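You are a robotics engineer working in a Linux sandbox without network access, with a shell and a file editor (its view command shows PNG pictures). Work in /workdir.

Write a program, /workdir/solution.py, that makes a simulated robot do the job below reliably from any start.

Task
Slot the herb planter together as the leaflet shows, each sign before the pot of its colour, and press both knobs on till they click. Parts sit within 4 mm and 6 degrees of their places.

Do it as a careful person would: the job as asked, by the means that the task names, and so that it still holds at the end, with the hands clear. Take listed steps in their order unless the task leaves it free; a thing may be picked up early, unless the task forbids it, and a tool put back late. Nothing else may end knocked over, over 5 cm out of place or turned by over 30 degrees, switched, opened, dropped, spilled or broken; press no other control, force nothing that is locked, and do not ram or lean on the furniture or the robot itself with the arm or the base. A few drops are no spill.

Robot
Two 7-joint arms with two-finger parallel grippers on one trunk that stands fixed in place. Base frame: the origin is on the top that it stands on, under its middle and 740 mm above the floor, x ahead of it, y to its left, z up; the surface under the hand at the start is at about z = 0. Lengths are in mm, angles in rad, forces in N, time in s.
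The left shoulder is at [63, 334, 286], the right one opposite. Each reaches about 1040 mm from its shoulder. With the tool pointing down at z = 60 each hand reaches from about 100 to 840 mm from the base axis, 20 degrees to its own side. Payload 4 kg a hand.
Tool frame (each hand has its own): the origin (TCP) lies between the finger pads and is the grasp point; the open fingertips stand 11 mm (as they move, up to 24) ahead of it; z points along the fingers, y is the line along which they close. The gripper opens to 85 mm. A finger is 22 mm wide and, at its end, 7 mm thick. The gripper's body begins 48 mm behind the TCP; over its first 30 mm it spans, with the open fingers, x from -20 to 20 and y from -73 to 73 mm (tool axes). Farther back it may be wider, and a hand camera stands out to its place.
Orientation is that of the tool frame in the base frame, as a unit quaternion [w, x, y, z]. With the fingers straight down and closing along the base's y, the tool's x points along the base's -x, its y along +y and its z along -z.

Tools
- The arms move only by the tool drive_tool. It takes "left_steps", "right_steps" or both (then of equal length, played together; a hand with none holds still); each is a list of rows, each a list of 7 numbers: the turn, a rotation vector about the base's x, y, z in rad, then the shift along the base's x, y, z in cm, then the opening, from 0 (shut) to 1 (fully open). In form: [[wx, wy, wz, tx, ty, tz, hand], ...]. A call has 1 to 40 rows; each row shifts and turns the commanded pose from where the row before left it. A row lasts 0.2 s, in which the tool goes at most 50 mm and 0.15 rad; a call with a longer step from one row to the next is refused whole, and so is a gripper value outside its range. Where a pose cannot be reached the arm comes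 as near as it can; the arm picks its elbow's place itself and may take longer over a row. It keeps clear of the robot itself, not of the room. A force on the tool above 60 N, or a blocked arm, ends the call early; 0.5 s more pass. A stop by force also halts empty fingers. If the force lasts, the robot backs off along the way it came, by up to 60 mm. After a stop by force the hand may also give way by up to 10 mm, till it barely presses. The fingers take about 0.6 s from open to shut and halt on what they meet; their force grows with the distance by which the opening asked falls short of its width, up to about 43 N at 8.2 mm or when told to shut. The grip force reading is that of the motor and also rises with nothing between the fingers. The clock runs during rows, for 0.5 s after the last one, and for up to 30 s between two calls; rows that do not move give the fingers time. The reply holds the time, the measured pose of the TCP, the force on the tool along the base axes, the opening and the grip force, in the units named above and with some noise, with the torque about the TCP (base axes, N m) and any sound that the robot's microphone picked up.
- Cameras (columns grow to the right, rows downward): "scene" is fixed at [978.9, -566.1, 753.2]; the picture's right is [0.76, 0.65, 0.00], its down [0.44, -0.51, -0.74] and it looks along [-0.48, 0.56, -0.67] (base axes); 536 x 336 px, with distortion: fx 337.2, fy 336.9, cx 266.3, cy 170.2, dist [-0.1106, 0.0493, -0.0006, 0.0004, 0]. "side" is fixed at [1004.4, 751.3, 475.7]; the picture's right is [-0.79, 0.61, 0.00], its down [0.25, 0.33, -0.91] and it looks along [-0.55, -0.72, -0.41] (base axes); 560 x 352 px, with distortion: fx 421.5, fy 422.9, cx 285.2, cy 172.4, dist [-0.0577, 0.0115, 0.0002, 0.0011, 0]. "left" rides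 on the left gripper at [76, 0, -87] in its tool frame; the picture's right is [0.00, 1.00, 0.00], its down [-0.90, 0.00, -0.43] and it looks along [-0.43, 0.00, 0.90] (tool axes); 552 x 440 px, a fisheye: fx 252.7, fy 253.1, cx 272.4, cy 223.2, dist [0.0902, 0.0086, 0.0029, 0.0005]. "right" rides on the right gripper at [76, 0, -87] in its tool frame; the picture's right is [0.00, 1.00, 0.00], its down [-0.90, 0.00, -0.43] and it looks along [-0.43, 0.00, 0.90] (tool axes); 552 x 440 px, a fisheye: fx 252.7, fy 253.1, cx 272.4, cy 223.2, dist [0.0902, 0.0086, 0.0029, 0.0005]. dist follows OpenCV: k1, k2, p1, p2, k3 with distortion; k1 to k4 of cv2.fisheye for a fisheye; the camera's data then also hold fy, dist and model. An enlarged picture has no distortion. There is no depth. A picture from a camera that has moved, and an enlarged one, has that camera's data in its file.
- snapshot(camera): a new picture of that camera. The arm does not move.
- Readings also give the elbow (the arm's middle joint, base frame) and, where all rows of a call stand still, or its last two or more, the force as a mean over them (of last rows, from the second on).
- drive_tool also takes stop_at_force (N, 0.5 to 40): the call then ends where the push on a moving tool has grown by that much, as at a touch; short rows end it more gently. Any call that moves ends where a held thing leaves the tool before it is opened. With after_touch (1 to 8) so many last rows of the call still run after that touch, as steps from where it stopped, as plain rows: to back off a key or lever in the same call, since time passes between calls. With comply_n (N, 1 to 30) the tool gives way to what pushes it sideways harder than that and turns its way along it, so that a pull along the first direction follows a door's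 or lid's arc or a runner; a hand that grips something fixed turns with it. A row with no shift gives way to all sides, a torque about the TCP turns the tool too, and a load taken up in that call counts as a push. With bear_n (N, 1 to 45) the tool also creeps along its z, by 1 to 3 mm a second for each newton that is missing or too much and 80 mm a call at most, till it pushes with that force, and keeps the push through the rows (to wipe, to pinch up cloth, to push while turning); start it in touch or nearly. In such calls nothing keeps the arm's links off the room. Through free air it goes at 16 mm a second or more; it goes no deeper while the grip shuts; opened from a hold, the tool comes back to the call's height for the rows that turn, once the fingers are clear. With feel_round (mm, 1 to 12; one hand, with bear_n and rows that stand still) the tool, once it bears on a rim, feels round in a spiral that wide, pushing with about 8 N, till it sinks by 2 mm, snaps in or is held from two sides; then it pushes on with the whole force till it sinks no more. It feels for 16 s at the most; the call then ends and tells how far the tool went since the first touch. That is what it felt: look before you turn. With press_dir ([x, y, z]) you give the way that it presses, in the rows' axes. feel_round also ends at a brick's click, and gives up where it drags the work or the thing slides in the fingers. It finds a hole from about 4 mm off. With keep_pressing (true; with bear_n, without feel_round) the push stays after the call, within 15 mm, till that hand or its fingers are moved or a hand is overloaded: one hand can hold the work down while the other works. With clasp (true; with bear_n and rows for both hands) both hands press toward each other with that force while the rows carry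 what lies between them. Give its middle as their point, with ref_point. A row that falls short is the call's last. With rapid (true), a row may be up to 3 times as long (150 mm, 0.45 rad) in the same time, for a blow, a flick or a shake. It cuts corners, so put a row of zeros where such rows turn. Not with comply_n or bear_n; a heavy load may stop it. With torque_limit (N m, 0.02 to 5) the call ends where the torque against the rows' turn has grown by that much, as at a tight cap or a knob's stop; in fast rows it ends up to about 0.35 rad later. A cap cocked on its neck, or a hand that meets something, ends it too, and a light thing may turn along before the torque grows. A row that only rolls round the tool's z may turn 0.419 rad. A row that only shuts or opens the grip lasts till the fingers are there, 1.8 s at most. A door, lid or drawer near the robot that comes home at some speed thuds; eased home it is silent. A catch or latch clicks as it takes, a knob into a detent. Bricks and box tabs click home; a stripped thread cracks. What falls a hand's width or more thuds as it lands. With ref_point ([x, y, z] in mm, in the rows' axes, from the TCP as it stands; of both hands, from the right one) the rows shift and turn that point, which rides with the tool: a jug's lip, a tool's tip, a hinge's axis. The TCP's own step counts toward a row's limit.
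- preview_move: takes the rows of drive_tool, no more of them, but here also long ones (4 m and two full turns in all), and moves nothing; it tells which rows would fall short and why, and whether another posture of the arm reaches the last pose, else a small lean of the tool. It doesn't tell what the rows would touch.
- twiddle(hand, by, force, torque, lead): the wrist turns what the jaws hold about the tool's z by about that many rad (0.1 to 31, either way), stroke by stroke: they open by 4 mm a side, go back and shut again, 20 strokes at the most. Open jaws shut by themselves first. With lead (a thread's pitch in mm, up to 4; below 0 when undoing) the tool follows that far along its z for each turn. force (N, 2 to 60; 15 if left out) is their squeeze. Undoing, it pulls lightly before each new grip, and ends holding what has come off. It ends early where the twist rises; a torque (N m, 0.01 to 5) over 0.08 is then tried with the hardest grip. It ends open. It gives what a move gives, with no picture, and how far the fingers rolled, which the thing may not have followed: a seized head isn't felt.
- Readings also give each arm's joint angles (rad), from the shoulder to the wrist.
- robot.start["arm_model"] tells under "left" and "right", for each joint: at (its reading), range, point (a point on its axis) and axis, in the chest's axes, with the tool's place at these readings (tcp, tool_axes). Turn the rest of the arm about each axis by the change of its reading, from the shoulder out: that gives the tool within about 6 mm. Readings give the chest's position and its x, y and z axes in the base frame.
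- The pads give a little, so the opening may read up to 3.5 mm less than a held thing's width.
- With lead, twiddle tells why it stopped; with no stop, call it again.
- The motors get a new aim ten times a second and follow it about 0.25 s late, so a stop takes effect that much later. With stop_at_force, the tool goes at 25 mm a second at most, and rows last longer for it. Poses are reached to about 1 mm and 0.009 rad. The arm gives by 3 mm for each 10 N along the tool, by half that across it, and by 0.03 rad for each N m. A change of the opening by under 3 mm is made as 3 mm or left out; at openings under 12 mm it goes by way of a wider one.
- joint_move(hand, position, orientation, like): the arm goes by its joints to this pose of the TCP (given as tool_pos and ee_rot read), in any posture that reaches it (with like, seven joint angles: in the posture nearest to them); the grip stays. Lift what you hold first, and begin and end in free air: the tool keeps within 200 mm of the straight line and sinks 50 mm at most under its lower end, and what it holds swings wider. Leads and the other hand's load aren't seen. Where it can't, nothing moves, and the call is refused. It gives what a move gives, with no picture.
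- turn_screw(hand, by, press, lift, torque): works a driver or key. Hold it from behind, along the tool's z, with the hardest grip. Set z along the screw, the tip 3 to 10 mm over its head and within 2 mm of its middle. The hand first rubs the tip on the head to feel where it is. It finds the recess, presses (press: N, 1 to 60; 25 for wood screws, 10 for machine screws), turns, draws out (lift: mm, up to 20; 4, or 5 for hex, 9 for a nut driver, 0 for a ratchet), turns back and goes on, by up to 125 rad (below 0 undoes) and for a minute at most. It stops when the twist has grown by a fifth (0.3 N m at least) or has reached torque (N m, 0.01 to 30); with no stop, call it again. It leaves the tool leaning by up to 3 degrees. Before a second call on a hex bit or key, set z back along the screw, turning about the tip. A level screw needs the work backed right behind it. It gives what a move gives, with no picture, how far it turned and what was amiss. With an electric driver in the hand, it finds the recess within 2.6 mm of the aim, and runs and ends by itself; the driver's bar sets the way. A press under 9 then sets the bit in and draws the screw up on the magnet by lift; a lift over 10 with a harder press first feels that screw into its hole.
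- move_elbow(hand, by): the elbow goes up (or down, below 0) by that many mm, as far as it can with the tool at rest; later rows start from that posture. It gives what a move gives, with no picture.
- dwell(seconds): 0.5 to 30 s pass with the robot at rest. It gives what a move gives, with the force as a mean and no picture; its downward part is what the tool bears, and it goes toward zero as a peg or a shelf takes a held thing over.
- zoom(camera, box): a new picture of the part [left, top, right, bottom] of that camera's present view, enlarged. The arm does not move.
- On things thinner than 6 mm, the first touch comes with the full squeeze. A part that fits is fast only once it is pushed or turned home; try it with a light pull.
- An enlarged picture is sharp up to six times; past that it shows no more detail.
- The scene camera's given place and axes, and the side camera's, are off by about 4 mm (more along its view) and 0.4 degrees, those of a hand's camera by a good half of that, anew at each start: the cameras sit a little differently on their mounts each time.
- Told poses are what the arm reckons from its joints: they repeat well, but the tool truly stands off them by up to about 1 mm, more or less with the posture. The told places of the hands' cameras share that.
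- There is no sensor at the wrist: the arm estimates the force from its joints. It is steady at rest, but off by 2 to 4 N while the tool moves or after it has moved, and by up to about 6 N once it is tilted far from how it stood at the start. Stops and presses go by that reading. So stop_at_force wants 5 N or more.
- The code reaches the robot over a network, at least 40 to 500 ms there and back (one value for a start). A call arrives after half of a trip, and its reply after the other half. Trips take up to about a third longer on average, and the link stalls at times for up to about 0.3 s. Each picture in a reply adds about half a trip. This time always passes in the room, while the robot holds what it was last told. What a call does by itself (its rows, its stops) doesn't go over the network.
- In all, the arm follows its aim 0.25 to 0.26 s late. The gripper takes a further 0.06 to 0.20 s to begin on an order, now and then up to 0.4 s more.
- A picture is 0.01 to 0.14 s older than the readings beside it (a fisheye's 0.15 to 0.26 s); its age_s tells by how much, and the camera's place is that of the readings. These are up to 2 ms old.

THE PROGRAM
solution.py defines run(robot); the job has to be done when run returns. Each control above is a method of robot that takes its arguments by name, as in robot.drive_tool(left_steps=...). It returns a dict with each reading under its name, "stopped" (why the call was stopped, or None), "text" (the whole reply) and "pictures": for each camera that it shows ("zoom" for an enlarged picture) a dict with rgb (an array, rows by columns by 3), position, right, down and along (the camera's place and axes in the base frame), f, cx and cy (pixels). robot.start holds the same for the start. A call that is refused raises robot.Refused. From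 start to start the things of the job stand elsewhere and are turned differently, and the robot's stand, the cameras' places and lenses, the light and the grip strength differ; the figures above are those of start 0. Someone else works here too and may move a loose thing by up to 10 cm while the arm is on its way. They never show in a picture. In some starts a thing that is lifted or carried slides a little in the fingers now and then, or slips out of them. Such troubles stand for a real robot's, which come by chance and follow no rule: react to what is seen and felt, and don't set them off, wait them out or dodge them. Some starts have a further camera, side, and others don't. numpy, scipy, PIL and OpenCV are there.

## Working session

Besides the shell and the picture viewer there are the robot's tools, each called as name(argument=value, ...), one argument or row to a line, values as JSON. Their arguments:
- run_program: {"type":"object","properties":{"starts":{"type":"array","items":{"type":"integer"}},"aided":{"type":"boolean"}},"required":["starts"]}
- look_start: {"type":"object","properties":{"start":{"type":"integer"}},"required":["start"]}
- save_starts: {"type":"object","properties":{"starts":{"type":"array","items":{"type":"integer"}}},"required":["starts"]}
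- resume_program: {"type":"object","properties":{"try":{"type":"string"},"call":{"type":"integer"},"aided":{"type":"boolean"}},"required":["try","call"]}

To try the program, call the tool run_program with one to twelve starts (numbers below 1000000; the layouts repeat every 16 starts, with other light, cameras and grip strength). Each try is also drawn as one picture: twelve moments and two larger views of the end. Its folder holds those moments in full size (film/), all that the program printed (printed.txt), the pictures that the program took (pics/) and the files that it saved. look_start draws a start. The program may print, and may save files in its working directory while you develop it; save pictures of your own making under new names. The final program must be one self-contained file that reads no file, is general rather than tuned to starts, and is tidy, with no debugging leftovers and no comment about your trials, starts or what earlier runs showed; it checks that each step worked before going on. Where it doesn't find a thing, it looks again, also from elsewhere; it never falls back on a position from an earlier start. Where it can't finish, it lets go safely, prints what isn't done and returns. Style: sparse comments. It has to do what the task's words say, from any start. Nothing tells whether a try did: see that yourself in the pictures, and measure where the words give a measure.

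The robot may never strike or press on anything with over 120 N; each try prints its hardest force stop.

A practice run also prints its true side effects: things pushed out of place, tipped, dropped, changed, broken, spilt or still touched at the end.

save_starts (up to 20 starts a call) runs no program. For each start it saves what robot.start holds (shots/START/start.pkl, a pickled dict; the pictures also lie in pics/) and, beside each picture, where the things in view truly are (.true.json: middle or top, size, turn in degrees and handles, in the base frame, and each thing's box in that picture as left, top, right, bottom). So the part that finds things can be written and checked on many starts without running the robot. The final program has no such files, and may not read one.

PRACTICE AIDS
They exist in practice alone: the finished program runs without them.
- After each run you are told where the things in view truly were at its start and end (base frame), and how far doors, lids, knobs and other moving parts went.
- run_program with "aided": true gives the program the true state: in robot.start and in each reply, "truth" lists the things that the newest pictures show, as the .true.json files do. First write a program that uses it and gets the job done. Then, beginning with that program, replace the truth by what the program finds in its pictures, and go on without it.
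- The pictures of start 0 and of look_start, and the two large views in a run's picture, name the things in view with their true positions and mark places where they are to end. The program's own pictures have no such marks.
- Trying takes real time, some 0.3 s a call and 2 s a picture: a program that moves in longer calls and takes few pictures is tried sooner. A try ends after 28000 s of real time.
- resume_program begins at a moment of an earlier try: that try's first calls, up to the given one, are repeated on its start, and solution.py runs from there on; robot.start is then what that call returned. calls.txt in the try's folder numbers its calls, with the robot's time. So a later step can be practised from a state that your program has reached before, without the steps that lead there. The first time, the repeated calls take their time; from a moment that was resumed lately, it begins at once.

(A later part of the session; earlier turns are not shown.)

```bash
cd /workdir && cat src/b_fit.py
```

```text
# ---------------------------------------------------------------- fitting models to pictures

class View:
    """An enlarged (pinhole) picture, its camera's pose and the grippers that may block it."""

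    def __init__(self, camera, picture, mount, grippers):
        self.camera, self.grippers = camera, grippers
        self.told = camera_pose(picture)
        self.T = self.told @ mount
        self.f, self.centre = picture["f"], np.array([picture["cx"], picture["cy"]])
        self.rgb = cv2.GaussianBlur(np.asarray(picture["rgb"], np.float32), (0, 0), 0.7)
        self.size = np.array(self.rgb.shape[1::-1])

    @property
    def eye(self):
        return self.T[:3, 3]

    def project(self, points):
        p = apply(inv(self.T), points)
        depth = np.maximum(p[..., 2], 1)
        return p[..., :2] / depth[..., None] * self.f + self.centre, depth

    def sees(self, points, blockers):
        pixel, _ = self.project(points)
        seen = ((pixel > 4) & (pixel < self.size - 5)).all(1)
        for shape, T in self.grippers + blockers:
            index = np.flatnonzero(seen)
            off_ray = np.cross(unit(points[index] - self.eye), apply(T, shape.middle) - self.eye)
            index = index[norm(off_ray) < shape.radius]
            if len(index):
                seen[index] = ~shape.hides(T, self.eye, points[index])
        return seen

    @cached_property
    def materials(self):
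        """For each material, how many pixels away the nearest colour that may be it lies."""
        hue, saturation, value = cv2.split(cv2.cvtColor(self.rgb, cv2.COLOR_RGB2HSV))

        def tint(middle, width, least):
            return (np.abs((hue - middle + 180) % 360 - 180) < width) & (saturation > least) & (value > 12)

        brown = tint(35, 14, 0.22)
        masks = (brown, value < 110, (value < 85) & (value * saturation < 22), brown, value > 60,
                 tint(120, 35, 0.35), tint(6, 15, 0.72), tint(285, 40, 0.3))
        return np.array([distance_map(cv2.medianBlur(mask.astype(np.uint8), 3) > 0) for mask in masks])

    def sample(self, pixels):
        return cv2.remap(self.rgb, pixels.astype(np.float32), None, cv2.INTER_LINEAR, borderMode=cv2.BORDER_REPLICATE)


def distance_map(mask):
    return np.minimum(cv2.distanceTransform((~mask).astype(np.uint8), cv2.DIST_L2, 3), 255).astype(np.uint8)


def camera_pose(picture):
    axes = np.column_stack([picture["right"], picture["down"], picture["along"]])
    return rigid(pose(axes, picture["position"]))


def brighter_side(material, upward):
    """1 where the picture should be brighter beyond a face's edge, -1 where darker, else 0."""
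    return ((material == BURNT) | (material == BLACK)) * 1 - ((material == WOOD) & (upward > 0.7))


class Outline:
    """The edges of a part that show in a view, each with the picture's edges that lie near it."""
    PEAKS = 4

    def __init__(self, view, part, blockers, span):
        self.view, self.part = view, part
        e = part.shape.contour(apply(inv(part.T), view.eye))
        e = e[view.sees(apply(part.T, e[:, :3]), blockers)]
        self.local = e[:, :3]
        self.pixel, depth = view.project(apply(part.T, self.local))
        self.scale = view.f / depth
        along, outward = (view.project(apply(part.T, self.local + e[:, k:k + 3]))[0] - self.pixel for k in (3, 9))
        self.length = np.minimum(norm(along) / self.scale, 1)
        along = unit(along)
        self.normal = along[:, ::-1] * (1, -1)
        self.normal *= np.where((outward * self.normal).sum(1) < 0, -1, 1)[:, None]
        if len(e):
            polarity = brighter_side(e[:, 12], e[:, 6:9] @ part.T[2, :3])
            self.scan(along, polarity, int(np.clip(span * self.scale.max(), 3, 40)) + 3)

    def scan(self, along, polarity, span):
        offsets = np.arange(-span, span + 1)
        line = self.pixel[:, None] + offsets[:, None] * self.normal[:, None]
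        a, b, c = (self.view.sample(line + k * along[:, None]) for k in (-1.5, 0, 1.5))
        mean = (a + b + c) / 3
        step = (mean[:, 2:] - mean[:, :-2]) / 2
        slope, sideways = norm(step), norm(c - a)[:, 1:-1] / 3
        contrast = slope / (norm(mean[:, 1:-1]) + 40)
        strength = np.clip((contrast - 0.012) / 0.05, 0, 1) * (sideways < 0.5 * slope + 1)
        strength *= np.where(polarity[:, None] * step[..., 1] < -0.3 * slope, 0.25, 1)
        before, here, after = slope[:, :-2], slope[:, 1:-1], slope[:, 2:]
        strength = strength[:, 1:-1] * ((here >= before) & (here > after))
        strongest = cv2.dilate(here, np.ones((1, 9), np.uint8))
        strength *= np.clip(2 * here / (strongest + 1e-6), 0, 1) ** 2
        place = offsets[2:-2] + 0.5 * (after - before) / np.maximum(2 * here - before - after, 1e-6)
        best = np.argsort(-strength, 1)[:, :self.PEAKS]
        self.peaks, self.strength = (np.take_along_axis(m, best, 1) for m in (place.clip(-99, 99), strength))

    def match(self, tolerance):
        """Per point: how many pixels off the likeliest edge lies, and how much it counts."""
        pixel, _ = self.view.project(apply(self.part.T, self.local))
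        off = self.peaks - ((pixel - self.pixel) * self.normal).sum(1)[:, None]
        width = np.maximum(tolerance * self.scale, 0.8)[:, None]
        weight = self.strength * np.exp(-0.5 * (off / width) ** 2)
        best = (np.arange(len(off)), weight.argmax(1))
        return off[best], weight[best] * self.length

    def gradients(self):
        """The points, and how their pixels move along the normals as they shift in the base frame."""
        points = apply(self.part.T, self.local)
        pixel, depth = self.view.project(points)
        back = -((pixel - self.view.centre) * self.normal).sum(1)
        return points, np.column_stack([self.normal * self.view.f, back]) / depth[:, None] @ self.view.T[:3, :3].T


class Freedom:
    """A rigid motion that a fit may give to some parts or views.

    Its spread (three turns in degrees, three shifts in mm) counts in the axes of `frame`,
    or in each member's own axes if there is none. It goes `limit` times as far at the most.
    """

    def __init__(self, members, turns, shifts, frame=None, limit=np.inf):
        self.members, self.frame, self.limit = members, frame, limit
        self.spread = np.r_[np.radians(turns) * np.ones(3), shifts * np.ones(3)] + 1e-6
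        self.total = np.zeros(6)

    @property
    def motion(self):
        return pose(rot(self.total[:3]), self.total[3:])

    def jacobian(self, outline, points, gradients):
        for member, sign in ((outline.part, 1), (outline.view, -1)):
            if member in self.members:
                F = member.T if self.frame is None else self.frame
                g = sign * gradients @ F[:3, :3]
                return np.hstack([np.cross(apply(inv(F), points), g), g])
        return np.zeros((len(points), 6))

    def move(self, step):
        step = np.clip(self.total + step, -self.limit * self.spread, self.limit * self.spread) - self.total
        self.total += step
        D = pose(rot(step[:3]), step[3:])
        for member in self.members:
            F = member.T if self.frame is None else self.frame
            member.T = rigid(F @ D @ inv(F) @ member.T)


def placed(parts):
    return [(p.shape, p.T) for p in dict.fromkeys(parts) if p.T is not None]


def outlines(views, parts, scene, span):
    found = [Outline(view, part, placed([*parts, *scene]), span) for view in views for part in parts]
    return [o for o in found if len(o.local)]


def fit(views, parts, freedoms, scene=(), tolerances=(2.0, 0.8, 0.3)):
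    """Moves parts and views, within their freedoms, till the models' edges lie on the pictures'."""
    prior = np.concatenate([f.spread for f in freedoms]) ** -2.0
    for tolerance in tolerances:
        found = outlines(views, parts, scene, 3 * tolerance)
        rows = []
        for o in found:
            points, gradients = o.gradients()
            rows.append(np.hstack([f.jacobian(o, points, gradients) for f in freedoms]))
        for shrink in (1, 1, 0.8, 0.6, 0.5):
            H, b = np.diag(prior), -prior * np.concatenate([f.total for f in freedoms])
            for o, J in zip(found, rows):
                off, weight = o.match(tolerance * shrink)
                weight = weight / (1 + (0.4 * o.scale) ** 2)
                H += J.T @ (J * weight[:, None])
                b += J.T @ (off * weight)
            for f, step in zip(freedoms, np.linalg.solve(H, b).reshape(-1, 6)):
                f.move(step)


def support(views, parts, scene=()):
    """How much of the parts' visible edges the pictures bear out, and how much there is of them."""
    found = outlines(views, parts, scene, 1.2)
    return sum(o.match(0.45)[1].sum() for o in found), sum(o.length.sum() for o in found)


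def agreement(views, parts, scene=()):
    borne_out, visible = support(views, parts, scene)
    return borne_out / max(visible, parts[0].shape.edges[:, 14].sum() / 5)


def colour_agreement(views, part, scene):
    skin, matches = moved(part.T, part.shape.skin[::3], 1), []
    for view in views:
        facing = skin[(unit(view.eye - skin[:, :3]) * skin[:, 3:6]).sum(1) > 0.3]
        facing = facing[view.sees(facing[:, :3], placed([part, *scene]))]
        col, row = view.project(facing[:, :3])[0].round().astype(int).T
        matches.extend(view.materials[facing[:, 6].astype(int), row, col] < 3)
    return sum(matches) / max(len(matches), len(skin) / 4)


# ---------------------------------------------------------------- searching pictures for a shape

class Chart:
    """A view's edges that no known part explains, as distance maps for sixteen directions."""
    EDGES, SPOTS = 56, 16

    def __init__(self, view, known):
        self.view = view
        level = np.log(view.rgb + 25)
        dx, dy = (cv2.Sobel(level, cv2.CV_32F, *order) for order in ((1, 0), (0, 1)))
        channel = (dx ** 2 + dy ** 2).argmax(2)[..., None]
        gx, gy = (np.take_along_axis(d, channel, 2)[..., 0] for d in (dx, dy))
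        edges = cv2.Canny((gx * 500).astype(np.int16), (gy * 500).astype(np.int16), 70, 150, L2gradient=True)
        for o in outlines([view], known, (), 0):
            for pixel, normal, scale in zip(o.pixel, o.normal, o.scale):
                ends = (pixel + np.outer((-1.6, 1.6), normal[::-1] * (scale, -scale))).round().astype(int).tolist()
                cv2.line(edges, *ends, 0, max(3, int(1.5 * scale)))
        rising = np.arctan2(gy, gx) + np.pi * (gx * dx[..., 0] + gy * dy[..., 0] < 0)
        signed = np.array([distance_map((edges > 0) & (np.cos(rising - k * np.pi / 8) > 0.92)) for k in range(16)])
        self.maps = np.vstack([signed, np.minimum(signed[:8], signed[8:]), view.materials])

    def sketch(self, shape, direction):
        """A few edge points and surface spots that show from a direction, and how much edge there is."""
        if direction not in shape.sketches:
            way = unit(np.array(direction) + 0.05)
            eye = shape.middle + 450 * way
            edges, spots = shape.contour(eye), shape.skin[shape.skin[:, 3:6] @ way > 0.1]
            edges, spots = (rows[~shape.hides(np.eye(4), eye, rows[:, :3])] for rows in (edges, spots[::3]))
            length = norm(np.cross(edges[:, 3:6], way))
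            edges, spots = evenly(edges, length, self.EDGES), evenly(spots, spots[:, 3:6] @ way, self.SPOTS)
            outward = np.cross(edges[:, 3:6], way)
            edges[:, 3:6] *= np.where((outward * edges[:, 9:12]).sum(1) < 0, -1, 1)[:, None]
            rows = np.vstack([edges[:, np.r_[0:9, 12]], spots[:, np.r_[0:6, 3:7]]])
            shape.sketches[direction] = rows.T.astype(np.float32), length.sum()
        return shape.sketches[direction]

    def score(self, shape, poses, tolerance):
        view = self.view
        seen = (inv(view.T) @ poses).astype(np.float32)
        R, t = seen[:, :3, :3], seen[:, :3, 3:]
        ways = unit(-(t.transpose(0, 2, 1) @ R)[:, 0] - shape.middle)
        cells, index = np.unique(np.round(ways * 5 + 5).astype(int) @ (121, 11, 1), return_inverse=True)
        sketches = [self.sketch(shape, (c // 121 - 5, c // 11 % 11 - 5, c % 11 - 5)) for c in cells]
        rows, length = (np.array(column)[index] for column in zip(*sketches))
        p, tangent = R @ rows[:, :3] + t, R @ rows[:, 3:6]
        depth = np.maximum(p[:, 2], 20)
        u, v = p[:, 0] / depth, p[:, 1] / depth
        outward = np.arctan2(tangent[:, 0] - u * tangent[:, 2], v * tangent[:, 2] - tangent[:, 1])
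        polarity = brighter_side(rows[:, 9], (poses[:, 2:3, :3].astype(np.float32) @ rows[:, 6:9])[:, 0])
        sector = np.round(outward * (8 / np.pi)).astype(int) + 8 * (polarity < 0)
        layer = np.where(polarity == 0, 16 + sector % 8, sector % 16)
        layer[:, self.EDGES:] = 24 + rows[:, 9, self.EDGES:]
        col, row = ((w * view.f + c + 0.5).astype(int) for w, c in zip((u, v), view.centre))
        inside = (col >= 0) & (col < view.size[0]) & (row >= 0) & (row < view.size[1])
        off = self.maps[layer, row * inside, col * inside] / (tolerance * view.f / depth + 1)
        match = np.where(inside, np.maximum(1 - off, 0), 0.3)
        return length * match[:, :self.EDGES].mean(1) ** 2 * (0.2 + match[:, self.EDGES:].mean(1) ** 2)


def evenly(rows, weights, count):
    return rows[np.searchsorted(np.cumsum(weights), (np.arange(count) + 0.5) / count * weights.sum())]


def scatter(shape, poses, turns, shifts, frame=np.eye(4)):
    """Turns poses about the shape's middle and shifts them, both along the frame's axes."""
    result = poses.copy()
    result[:, :3, :3] = rot(turns @ frame[:3, :3].T) @ poses[:, :3, :3]
    result[:, :3, 3] += (poses - result)[:, :3, :3] @ shape.middle + shifts @ frame[:3, :3].T
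    return result


def around(shape, T, count, turns, shifts, frame=np.eye(4)):
    spread = RANDOM.uniform(-1, 1, (2, count, 3))
    return scatter(shape, np.tile(T, (count, 1, 1)), spread[0] * np.radians(turns), spread[1] * shifts, frame)


def best_distinct(shape, poses, scores, count, apart):
    order = np.argsort(-scores)[:40 * count]
    R, size = poses[order, :3, :3], (shape.hi - shape.lo) / 2
    spread = (R * size) @ R.transpose(0, 2, 1)
    marks = np.hstack([R @ shape.middle + poses[order, :3, 3], R[:, :, 2] * size[2], spread.reshape(-1, 9) / 2])
    free, kept = np.ones(len(order), bool), []
    while free.any() and len(kept) < count:
        kept.append(free.argmax())
        free &= norm(marks - marks[kept[-1]]) > apart
    return poses[order[kept]]


def search(views, shape, poses, known=(), turns=1, shifts=1, frame=np.eye(4), tolerance=12, count=5):
    """Climbs from the likeliest of the given poses, moving only along the axes marked in turns and shifts."""
    charts = [Chart(view, known) for view in views]

    def rate(trials):
        batches = np.array_split(trials, len(trials) // 3000 + 1)
        return np.concatenate([sum(chart.score(shape, batch, tolerance) for chart in charts) for batch in batches])

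    scores, crowd = rate(poses), np.clip(len(poses) // 200, 12, 120)
    for keep, brood in ((crowd, 16), (crowd // 3 + count, 24), (3 * count, 40)):
        poses = best_distinct(shape, poses, scores, keep, tolerance * 0.7)
        for step in tolerance * np.array([0.35, 0.25, 0.2, 0.12]):
            trials = np.repeat(poses, brood, 0)
            noise = RANDOM.normal(0, step, (2, len(trials), 3)) * (RANDOM.random((2, len(trials), 3)) < 0.7)
            noise[:, ::brood] = 0
            spin = (trials[:, :3, :3] @ (noise[0] / shape.levers)[..., None])[..., 0] @ frame[:3, :3]
            trials = scatter(shape, trials, 1.5 * spin * turns, noise[1] * shifts, frame)
            rated = rate(trials).reshape(-1, brood)
            poses, scores = trials[np.arange(len(poses)) * brood + rated.argmax(1)], rated.max(1)
        tolerance *= 0.55
    return best_distinct(shape, poses, scores, count, tolerance)
```

```bash
cd /workdir && cat src/c_rig.py src/d_plan.py
```

```text
# ---------------------------------------------------------------- the robot

UPPER_ARM, FOREARM, WRIST = 421, 314, 310


class Trouble(Exception):
    """A step did not work out."""


class Missing(Exception):
    """The job cannot go on."""


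def other(hand):
    return HANDS[hand == "left"]


def unwrapped(yaw, near):
    return (yaw - near + np.pi) % (2 * np.pi) - np.pi + near


def yaw_of(T):
    return np.arctan2(T[..., 1, 0] + T[..., 0, 1], T[..., 0, 0] - T[..., 1, 1])


def lean_of(T):
    return swing(-Z, T[:3, 2])


def lens_pixels(lens, points):
    """Where points, given in a camera's own axes, fall in its plain picture."""
    k, radius = lens.get("dist", np.zeros(4)), norm(points[:, :2])
    theta = np.arctan2(radius, points[:, 2])
    t = theta.clip(0, 1.3) if lens.get("model") == "fisheye" else np.tan(theta.clip(0, 0.9))
    flat = unit(points[:, :2]) * (t * (1 + k[0] * t ** 2 + k[1] * t ** 4))[:, None]
    return flat * (lens["f"], lens.get("fy", lens["f"])) + (lens["cx"], lens["cy"])


class Rig:
    def __init__(self, robot):
        self.robot, self.state, self.sounds = robot, robot.start, []
        self.lenses = robot.start["pictures"]
        self.fixed = [name for name in self.lenses if name not in HANDS]
        self.mount = {name: np.eye(4) for name in self.lenses}
        self.bracket = {hand: inv(self.tool(hand)) @ camera_pose(self.lenses[hand]) for hand in HANDS}
        self.aim = {hand: self.tool(hand) for hand in HANDS}
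        self.jaws = {hand: min(85.0, self.opening(hand)) for hand in HANDS}
        chest = pose(np.transpose(robot.start["chest axes"]), robot.start["chest position"])
        self.shoulder = {hand: apply(chest, robot.start["arm_model"][hand]["point"][1]) for hand in HANDS}

    def call(self, control, **arguments):
        try:
            self.state = getattr(self.robot, control)(**arguments)
        except self.robot.Refused as refusal:
            raise Trouble(f"{control} was refused: {refusal}") from refusal
        self.sounds.append(str(self.state.get("heard")))

    def tool(self, hand):
        w, *xyz = self.state[f"{hand}_ee_rot"]
        return pose(Rotation.from_quat([*xyz, w]).as_matrix(), self.state[f"{hand}_tool_pos"])

    def opening(self, hand):
        return self.state[f"{hand}_opening"]

    def force(self, hand):
        return np.array(self.state[f"{hand}_wrist_force"])

    def joints(self, hand):
        return self.state[f"{hand}_joint angles"]

    def arm(self, hand, T):
        """The distance, bearing and elevation of the wrist from the shoulder, for tool poses."""
        line = T[..., :3, 3] - WRIST * T[..., :3, 2] - self.shoulder[hand]
        return norm(line), np.arctan2(line[..., 1], line[..., 0]), np.arcsin(unit(line)[..., 2])

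    def effort(self, hand, T):
        """How awkward tool poses are for an arm; infinite for those that it should not try."""
        span, bearing, rise = self.arm(hand, T)
        rise = rise - np.arccos(np.clip((span ** 2 + FOREARM ** 2 - UPPER_ARM ** 2) / (2 * span * FOREARM), -1, 1))
        forearm = np.stack([np.cos(bearing) * np.cos(rise), np.sin(bearing) * np.cos(rise), np.sin(rise)], -1)
        bend, lean = (np.arccos(np.clip((T[..., :3, 2] * way).sum(-1), -1, 1)) for way in (forearm, -Z))
        twist = np.abs(unwrapped(yaw_of(T) - bearing, 0))
        strain = np.maximum(span - 690, 0) / 45 + np.maximum(0.25 - bend, 0) * 4 + (twist / 2.6) ** 4
        possible = (span > 270) & (span < 728) & (bend < 1.95) & (twist < 2.6) & (lean < 1.3)
        return np.where(possible, lean + lean ** 2 + strain, np.inf)

    def path(self, hand, goals, speed):
        """Row by row poses through the goals, easing in and out and turning the way the wrist allows."""
        poses = [self.aim[hand]]
        twist = self.joints(hand)[6] * (-1 if hand == "left" else 1)
        yaw, lean = unwrapped(yaw_of(poses[0]), self.arm(hand, poses[0])[1] + twist), lean_of(poses[0])
        for goal in goals:
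            start = poses[-1][:3, 3]
            new_yaw, new_lean = unwrapped(yaw_of(goal), self.arm(hand, goal)[1]), lean_of(goal)
            rows = max(norm(goal[:3, 3] - start) / (0.2 * speed), (abs(new_yaw - yaw) + norm(new_lean - lean)) / 0.145)
            pace = np.r_[0.3, 0.7, np.ones(max(0, int(np.ceil(rows - 2)))), 0.7, 0.3] if rows > 0.3 else np.ones(1)
            for s in np.cumsum(pace) / pace.sum():
                R = rot(lean + s * (new_lean - lean)) @ rot(Z * (yaw + s * (new_yaw - yaw)))
                poses.append(pose(R, start + s * (goal[:3, 3] - start)) @ DOWN)
            yaw, lean = new_yaw, new_lean
        return poses[1:]

    def steps(self, hand, poses):
        rows = [np.r_[rotvec(b[:3, :3] @ a[:3, :3].T), (b - a)[:3, 3] / 10, self.jaws[hand] / 85]
                for a, b in zip([self.aim[hand], *poses], poses)]
        return {f"{hand}_steps": np.round(rows, 6).tolist()}

    def can_follow(self, hand, goals):
        poses = self.path(hand, goals, 1000)
        try:
            reply = self.robot.preview_move(**self.steps(hand, poses[::-(len(poses) // 40 + 1)][::-1]))
        except self.robot.Refused:
            return False
        return "fall short" not in reply["text"]

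    def drive(self, hand, poses, **options):
        """Plays the poses; tells whether all were reached."""
        for first in range(0, len(poses), 40):
            chunk = poses[first:first + 40]
            self.call("drive_tool", **self.steps(hand, chunk), **options)
            if self.state["stopped"] or "out of reach" in self.state["text"]:
                self.aim[hand] = self.tool(hand)
                return False
            self.aim[hand] = chunk[-1]
        return True

    def move(self, hand, *goals, speed=200):
        """Moves through free air, and keeps the reckoned aim in step with where the hand arrives."""
        goal = goals[-1]
        for route in (goals, [goal]):
            self.drive(hand, self.path(hand, route, speed) + [goal])
            if self.state["stopped"]:
                raise Trouble(self.state["stopped"])
            here = self.tool(hand)
            twist, offset = rotvec(here[:3, :3] @ goal[:3, :3].T), (here - goal)[:3, 3]
            if norm(offset) < 3 and norm(twist) < 0.04:
                self.aim[hand] = pose(rot(0.2 * twist) @ goal[:3, :3], goal[:3, 3] + 0.2 * offset)
                return
            note("  missed", offset, twist, self.force(hand))  #dev
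            if self.force(hand) @ unit(offset) > 4:
                raise Trouble(f"the {hand} hand has met something")
            self.aim[hand] = here
            if norm(offset) > 20:
                break
        raise Trouble(f"the {hand} hand did not get where it was sent")

    def creep(self, hand, goal, force, speed=25):
        """Moves till the goal or a touch; tells whether the way was free."""
        return self.drive(hand, self.path(hand, [goal], speed), stop_at_force=force)

    def grip(self, hand, opening):
        self.jaws[hand] = float(np.clip(opening, 0, 85))
        self.drive(hand, [self.aim[hand]] * 2)

    def relax(self, hand):
        """In free air: undoes a flipped wrist and lifts the elbow."""
        angles, usual = self.joints(hand), [*self.robot.start[f"{hand}_joint angles"][:6], 0]
        position, orientation = self.state[f"{hand}_tool_pos"], self.state[f"{hand}_ee_rot"]
        if angles[5] < 0 or abs(angles[4]) > 1.5:
            self.call("joint_move", hand=hand, position=position, orientation=orientation, like=usual)
            self.aim[hand] = self.tool(hand)
        sideways = unit(np.cross(Z, position - self.shoulder[hand]))
        if abs((self.state[f"{hand}_elbow"] - self.shoulder[hand]) @ sideways) > 110:
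            self.call("move_elbow", hand=hand, by=100)
            self.aim[hand] = self.tool(hand)

    def view(self, camera, points, margin):
        """An enlarged picture of the points, or None if they are out of the camera's sight."""
        lens = self.lenses[camera]
        told = self.tool(camera) @ self.bracket[camera] if camera in HANDS else camera_pose(lens)
        local = apply(inv(told @ self.mount[camera]), np.atleast_2d(points))
        pixels, pad = lens_pixels(lens, local), (margin * lens["f"] / norm(local))[:, None]
        size = np.array(lens["rgb"].shape[1::-1])
        lo, hi = (pixels - pad).min(0).clip(0, size), (pixels + pad).max(0).clip(0, size)
        if (hi - lo).min() < 4:
            return None
        aspect = np.ones(2) if camera in HANDS else size / size[0]
        half = np.minimum(aspect * max(((hi - lo) / aspect).max(), size[0] / 7), size) / 2
        centre = ((lo + hi) / 2).clip(half, size - half)
        try:
            reply = self.robot.zoom(camera=camera, box=np.r_[centre - half, centre + half].round(1).tolist())
        except self.robot.Refused:
            return None
        grippers = [(gripper_shape(round(self.opening(hand))), self.tool(hand)) for hand in HANDS]
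        return View(camera, reply["pictures"]["zoom"], self.mount[camera], grippers)

    def views(self, cameras, points, margin=12):
        return [v for v in (self.view(camera, points, margin) for camera in cameras) if v]


# ---------------------------------------------------------------- room to move, and ways to hold

ROUND = ("pot", "knob")
ROOM_LO, ROOM_HI = np.array([60, -590]), np.array([860, 590])
MARGINS = (1, 4, 8, 14)
SPARE_OPENINGS = (16, 10, 7)
SHALLOWNESS = np.linspace(0, 0.5, 16)
MIDDLE, HOVER = np.array([500, 0, 0]), shift(z=80)

# The place, the line of closing, the width there, the most and the least that the fingertips
# reach past the place, and how much worse than the best pinch it is.
PINCHES = {
    "panel": [((0, 0, 118), X, 6, 26, 0, 0), ((0, 0, 112), Y, 28, 14, 1.5, 1.5), ((0, 0, 68), Y, 28, 12, 1.5, 1.2),
              ((0, 0, 90), Y, 28, 12, 1.5, 1.4), ((0, 0, 143), Y, 10, 6, 1.5, 2.2), ((0, 0, -1), Y, 68, 6, 1.5, 2),
              ((0, -36, 25), X, 6, 10, 0, 1.5), ((0, 36, 25), X, 6, 10, 0, 1.5)],
    "rail": [((x, 0, 20), Y, 6, 11, 0, abs(x) / 50) for x in (0, -30, 30, -80, 80)]
            + [((x, 0, 18), Z, 36, 8, 1.5, 1 + abs(x) / 100) for x in (0, -25, 25, -50, 50, -85, 85)],
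    "deck": [((x, 6, 3), X, 19, 12, 1.5, 0) for x in (-34, 34)]
            + [((0, y, 3), Z, 6, 8, 0, 1.5) for y in (-43, 43)],
    "bar": [((x, 0, 4.5), Y, 26, 11, 2, abs(x) / 50) for x in (0, -40, 40, -80, 80)]
           + [((x, 0, 4.5), Z, 9, 8, 0, 1 + abs(x) / 100) for x in (0, -50, 50)],
    "pot": [((0, 0, 56), X, 56, 10, 3, 0), ((0, 0, 20), X, 47, 12, 0, 2), ((26, 0, 56), X, 4, 7, 3, 2)],
    "sign": [((0, y, 41), X, 52, 7, 1 + abs(y), abs(y) / 50) for y in (0, -5, 5)]
            + [((0, 0, 42), Y, 5, 8, 0, 1.2), ((0, 0, 13), X, 12, 6, 1, 0.5)],
    "knob": [((0, 0, 8), X, 22, 6, 1, 0)],
}

# How far a part that is already threaded may be left to sink by its own weight.
FREE_FALL = {"panel": 2, "rail": 5, "deck": 10, "pot": 12, "sign": 15, "bar": 5, "knob": 4}

# The tool's pose is in the part's frame; the opening is the one to come with.
Grasp = namedtuple("Grasp", "cost hand tool width opening")


def symmetries(part):
    about = shift(*part.shape.middle.round(1))
    if part.kind in ROUND:
        return np.array([turn(Z, a) for a in range(0, 360, 15)])
    axes = {"bar": (X, Y, Z), "deck": (Y,)}.get(part.kind, (Z,))
    return np.array([np.eye(4)] + [about @ turn(axis, 180) @ inv(about) for axis in axes])


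def most_like(part, T, reference):
    """Of the poses that look the same as T, the nearest to a reference."""
    D = inv(T) @ reference
    if part.kind in ROUND:
        return T @ pose(rot(Z * np.arctan2(D[1, 0] - D[0, 1], D[0, 0] + D[1, 1])))
    return T @ max(symmetries(part), key=lambda S: np.trace(S[:3, :3].T @ D[:3, :3]))


def resting_turns(kind):
    """The ways in which a part can lie on a flat top, the upright one first."""
    others = {"panel": [(Y, 90)], "rail": [(X, 90)], "bar": [(X, 90)], "sign": [(X, 90)], "deck": [],
              "pot": [(X, 82), (X, 180)], "knob": [(X, 90), (X, 180)]}[kind]
    return np.array([np.eye(4)] + [turn(*way) for way in others])


class Grip:
    """A way to pinch a part: tool poses in the part's frame, from the deepest to the shallowest."""

    def __init__(self, tool, width, slack, dislike):
        self.tool, self.width, self.dislike = tool, width, dislike
        self.back = np.linspace(0, slack, len(SHALLOWNESS))

    @cached_property
    def tools(self):
        return np.array([self.tool @ shift(z=-back) for back in self.back])


@lru_cache(None)
def grips_of(kind):
    grips = []
    spins, flips = (range(0, 360, 15), (0,)) if kind in ROUND else ((0,), (0, 180))
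    for (place, line, width, most, least, dislike), spin in product(PINCHES[kind], spins):
        inward = -Y if line[2] else -Z
        start = turn(Z, spin) @ pose(np.column_stack([np.cross(line, inward), line, inward]), place)
        for lean, flip in product([-8, 8, *range(0, 360, 15)], flips):
            tool = start @ turn(Y, lean) @ turn(Z, flip) @ shift(z=most - reach(width))
            grips.append(Grip(tool, width, most - least, dislike))
    return grips


@lru_cache(64)
def gripper_body(*openings):
    """Points on the gripper at these openings, and which of the margins each has to keep."""
    points = np.vstack([gripper_shape(opening).points for opening in openings])
    points = points[np.unique((points / 2).round(), axis=0, return_index=True)[1]]
    return points, (points[:, 2] < -20).astype(int) + (points[:, 2] < -100)


class Relief:
    """The heights of a cloud of points, widened by each of the margins."""

    def __init__(self, points, lo=ROOM_LO, hi=ROOM_HI, ground=0.0, margins=MARGINS):
        self.lo, self.size = lo, hi - lo
        points = points[((points[:, :2] > lo) & (points[:, :2] < hi)).all(1)]
        top, maps = np.full(self.size, ground, np.float32), []
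        np.maximum.at(top, self.cells(points), points[:, 2].astype(np.float32))
        for margin, step in zip(margins, np.diff((0, *margins))):
            top = cv2.dilate(top, cv2.getStructuringElement(cv2.MORPH_ELLIPSE, (2 * step + 1,) * 2))
            maps.append(top + 0.4 * margin)
        self.maps = np.array(maps)

    def cells(self, points):
        cell = (points[..., :2] - self.lo).astype(int).clip(0, self.size - 1)
        return cell[..., 0], cell[..., 1]

    def overlap(self, poses, points, margin):
        """For each pose of a body, how far it would have to rise to be clear."""
        points = apply_each(poses, points)
        return (self.maps[(margin, *self.cells(points))] - points[..., 2]).max(1)

    def room(self, spots, height):
        """How far each spot is from anything that stands higher than that."""
        return cv2.distanceTransform((self.maps[0] < height).astype(np.uint8), cv2.DIST_L2, 3)[self.cells(spots)]


def overlap_ahead(cloud, tool, openings):
    """For each opening, how far short of a pose a gripper that comes along its fingers has to stop."""
    ahead = Relief(apply(inv(tool @ DOWN), cloud), np.array([-70, -95]), np.array([110, 95]), -999, MARGINS[:3])
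    return np.array([ahead.overlap(DOWN[None], *gripper_body(opening))[0] for opening in openings])


class Planner:
    """Weighs up ways to take one part and to seat it, among the other things as they stand."""

    def __init__(self, rig, part, things, seat):
        self.rig, self.part = rig, part
        others = np.vstack([thing.points for thing in things if thing is not part])
        self.cloud, self.relief = np.vstack([others, part.points]), Relief(others)
        self.lo, self.hi = np.array([others[:, 0].max() - 300, others[:, 1].min() + 30]), others.max(0)[:2] - 30
        self.seats, self.overlaps = seat @ symmetries(part), {}
        self.taking = lru_cache(None)(self.taking)

    def taking(self, grip):
        """For each depth of a grip, the cost of taking the part so and the opening to come with."""
        tools = self.part.T @ grip.tools
        openings = np.array([grip.width + spare for spare in SPARE_OPENINGS])
        clear = grip.back >= overlap_ahead(self.cloud, tools[0], openings)[:, None]
        clear &= np.abs(apply(tools[0], gripper_shape(85).hull)[:, 1]).max() < ROOM_HI[1]
        for row, opening in zip(clear, openings):
            row[row] = self.relief.overlap(tools[row], *gripper_body(grip.width, opening)) <= 0
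        widest = clear.argmax(0)
        return np.where(clear.any(0), 0.2 * widest + SHALLOWNESS, np.inf), openings[widest]

    def release_height(self, tools, width, tight=False):
        """How far above its seat a part has to be let go, for each tool pose."""
        key = (tools.round(2) + 0).tobytes(), width, tight
        if key not in self.overlaps:
            points, margins = gripper_body(width, width + SPARE_OPENINGS[-1])
            self.overlaps[key] = self.relief.overlap(tools, points, 0 if tight else margins).clip(0)
        return self.overlaps[key]

    def releasing(self, tools, width, tight=False):
        height = self.release_height(tools, width, tight) / FREE_FALL[self.part.kind]
        return np.where(height <= 1 + 0.2 * tight, 0.3 * height, np.inf)

    def grasps(self, hands, take=True, seat=True, count=8):
        """The cheapest grasps that serve to take the part, to seat it, or both."""
        grips, found = grips_of(self.part.kind), {}
        tools = np.array([grip.tool for grip in grips])
        bounds = np.array([grip.dislike for grip in grips]) + np.array(
            [(self.rig.effort(hand, HOVER @ self.seats[:, None] @ tools) if seat else np.zeros((1, 1)))
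             + (self.rig.effort(hand, HOVER @ self.part.T @ tools) if take else 0) for hand in hands])
        enough = np.inf
        for h, s, g in np.column_stack(np.unravel_index(bounds.argsort(None), bounds.shape)):
            if bounds[h, s, g] >= enough:
                break
            grip = grips[g]
            cost, openings = SHALLOWNESS, np.full(len(SHALLOWNESS), grip.width + SPARE_OPENINGS[0])
            release = self.releasing(self.seats[s] @ grip.tools, grip.width) if seat else 0
            if take and np.isfinite(release).any():
                cost, openings = self.taking(grip)
            cost = cost + release + bounds[h, s, g]
            k = cost.argmin()
            if cost[k] < found.get((h, g), [np.inf])[0]:
                found[h, g] = Grasp(cost[k], hands[h], grip.tools[k], grip.width, openings[k])
                if len(found) >= count:
                    enough = sorted(grasp.cost for grasp in found.values())[count - 1]
        return sorted(found.values(), key=lambda grasp: grasp.cost)[:count]

    def seatings(self, grasp):
        """The ways round in which a held part can be seated, each as a grasp, the best first."""
        tools = symmetries(self.part) @ grasp.tool
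        costs = self.rig.effort(grasp.hand, HOVER @ self.seats[0] @ tools)
        roomy, tight = (self.releasing(self.seats[0] @ tools, grasp.width, tight) for tight in (False, True))
        costs = costs + np.minimum(roomy, tight + 0.5)
        return [grasp._replace(tool=tools[k]) for k in costs.argsort() if np.isfinite(costs[k])]

    def gets_past(self, mover, holder):
        skin = moved(holder.tool, gripper_shape(holder.width).skin, 1)
        cloud = np.vstack([skin[:, :3] + 3 * skin[:, 3:6], self.part.shape.points])
        return overlap_ahead(cloud, mover.tool, [mover.opening])[0] <= 0

    def handovers(self, givers):
        """Pairs of grasps by which one hand can pass the part to the other, ready to be seated."""
        pairs = []
        for giver, taker in product(givers, self.grasps(HANDS, take=False, count=60)):
            half = np.radians(angle(giver.tool[:3, 2], taker.tool[:3, 2])) / 2
            if giver.hand != taker.hand and 0.6 < half < 1.1:
                pairs.append((giver.cost + taker.cost + half, giver, taker))
        for _, giver, taker in sorted(pairs, key=lambda pair: pair[0])[:1500]:
            if self.gets_past(taker, giver) and self.gets_past(giver, taker):
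                yield giver, taker

    def at_bare_spot(self, turns, near):
        """The part, turned in these ways, on the barest bit of table near a point."""
        shape, poses = self.part.shape, turns.copy()
        spots = np.array(list(product(*map(np.arange, self.lo, self.hi, (10, 10)), [0])))
        merit = np.minimum(self.relief.room(spots, 3), shape.radius + 70) - 0.05 * norm(spots - near)
        poses[:, :3, 3] = spots[merit.argmax()] - turns[:, :3, :3] @ shape.middle
        poses[:, 2, 3] += self.relief.overlap(poses, np.vstack([shape.hull, shape.points[::20]]), 1)
        return poses

    def meetings(self, giver, taker):
        """Poses of the part in the air at which both hands can hold it, the easiest first."""
        turns = np.array([pose(R) for R in Rotation.random(3000, RANDOM).as_matrix()])
        poses = self.at_bare_spot(turns, MIDDLE)
        costs = sum(self.rig.effort(grasp.hand, HOVER @ poses @ grasp.tool) for grasp in (giver, taker))
        for k in costs.argsort()[:np.isfinite(costs).sum()]:
            overlaps = [self.relief.overlap(poses[[k]] @ grasp.tool, gripper_body(85)[0], 3) for grasp in (giver, taker)]
            yield shift(z=np.max(overlaps, initial=0) + 35) @ poses[k]

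    def set_downs(self, grasps):
        """Grasps with poses on bare table in which they can leave the part, the most upright first."""
        for rest in resting_turns(self.part.kind):
            turns = np.array([turn(Z, yaw) @ rest @ S for yaw in range(0, 360, 30) for S in symmetries(self.part)])
            poses = self.at_bare_spot(turns, self.part.middle * (1, 1, 0))
            for grasp in grasps:
                costs = self.rig.effort(grasp.hand, poses @ grasp.tool)
                for k in costs.argsort()[:4]:
                    if costs[k] < 2.2 and self.relief.overlap(poses[[k]] @ grasp.tool, *gripper_body(grasp.width)) < 4:
                        yield grasp, poses[k]

    def drags(self):
        """Hands, touches and shifts with which shut fingertips can draw the part into the open."""
        part, points = self.part, self.part.points[::4]
        spots = moved(part.T, part.shape.skin, 1)
        spots = spots[spots[:, 5] > 0.85, :3]
        spots = spots[~part.shape.hides(part.T, part.middle + 5000 * Z, spots + Z)]
        spots = spots[norm(spots - points.mean(0)).argsort()[::len(spots) // 8 + 1]]
        paths = []
        for yaw in range(0, 360, 15):
            path = np.array([shift(*turn(Z, yaw)[:3, 0] * length) for length in range(0, 130, 8)])
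            overlap, middle = self.relief.overlap(path, points, 0), apply_each(path, part.middle[None])[:, 0, :2]
            room = self.relief.room(apply_each(path, points), points[:, 2].mean() + 1).clip(0, 70)
            merit = room.min(1) + room.mean(1) - np.arange(len(path)) - norm(middle - middle.clip(self.lo, self.hi))
            merit[np.maximum.accumulate(overlap) > max(overlap[0], 0) + 2.5] = -np.inf
            paths.append((merit.max() - merit[0], path[:merit.argmax() + 1]))
        for gain, path in sorted(paths, key=lambda p: -p[0]):
            for spot, yaw in product(spots if gain > 4 else [], sorted(range(-120, 121, 30), key=abs)):
                touch = downward(spot + reach(0) * Z, yaw)
                if self.relief.overlap(path[::-3] @ touch, *gripper_body(0)).max() <= 0:
                    yield min(HANDS, key=lambda hand: self.rig.effort(hand, HOVER @ touch)), touch, path[-1]
                    break

    def ways_to_take(self, hands):
        """Grasps to take the part with: those that seat it directly, then those that need a new hold."""
        yield from self.grasps(hands)
        givers = self.grasps(hands, seat=False, count=500)
        yield from (giver for giver, _ in islice(self.handovers(givers), 4))
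        yield from (giver for giver, _ in islice(self.set_downs(givers), 0, 40, 4))
```

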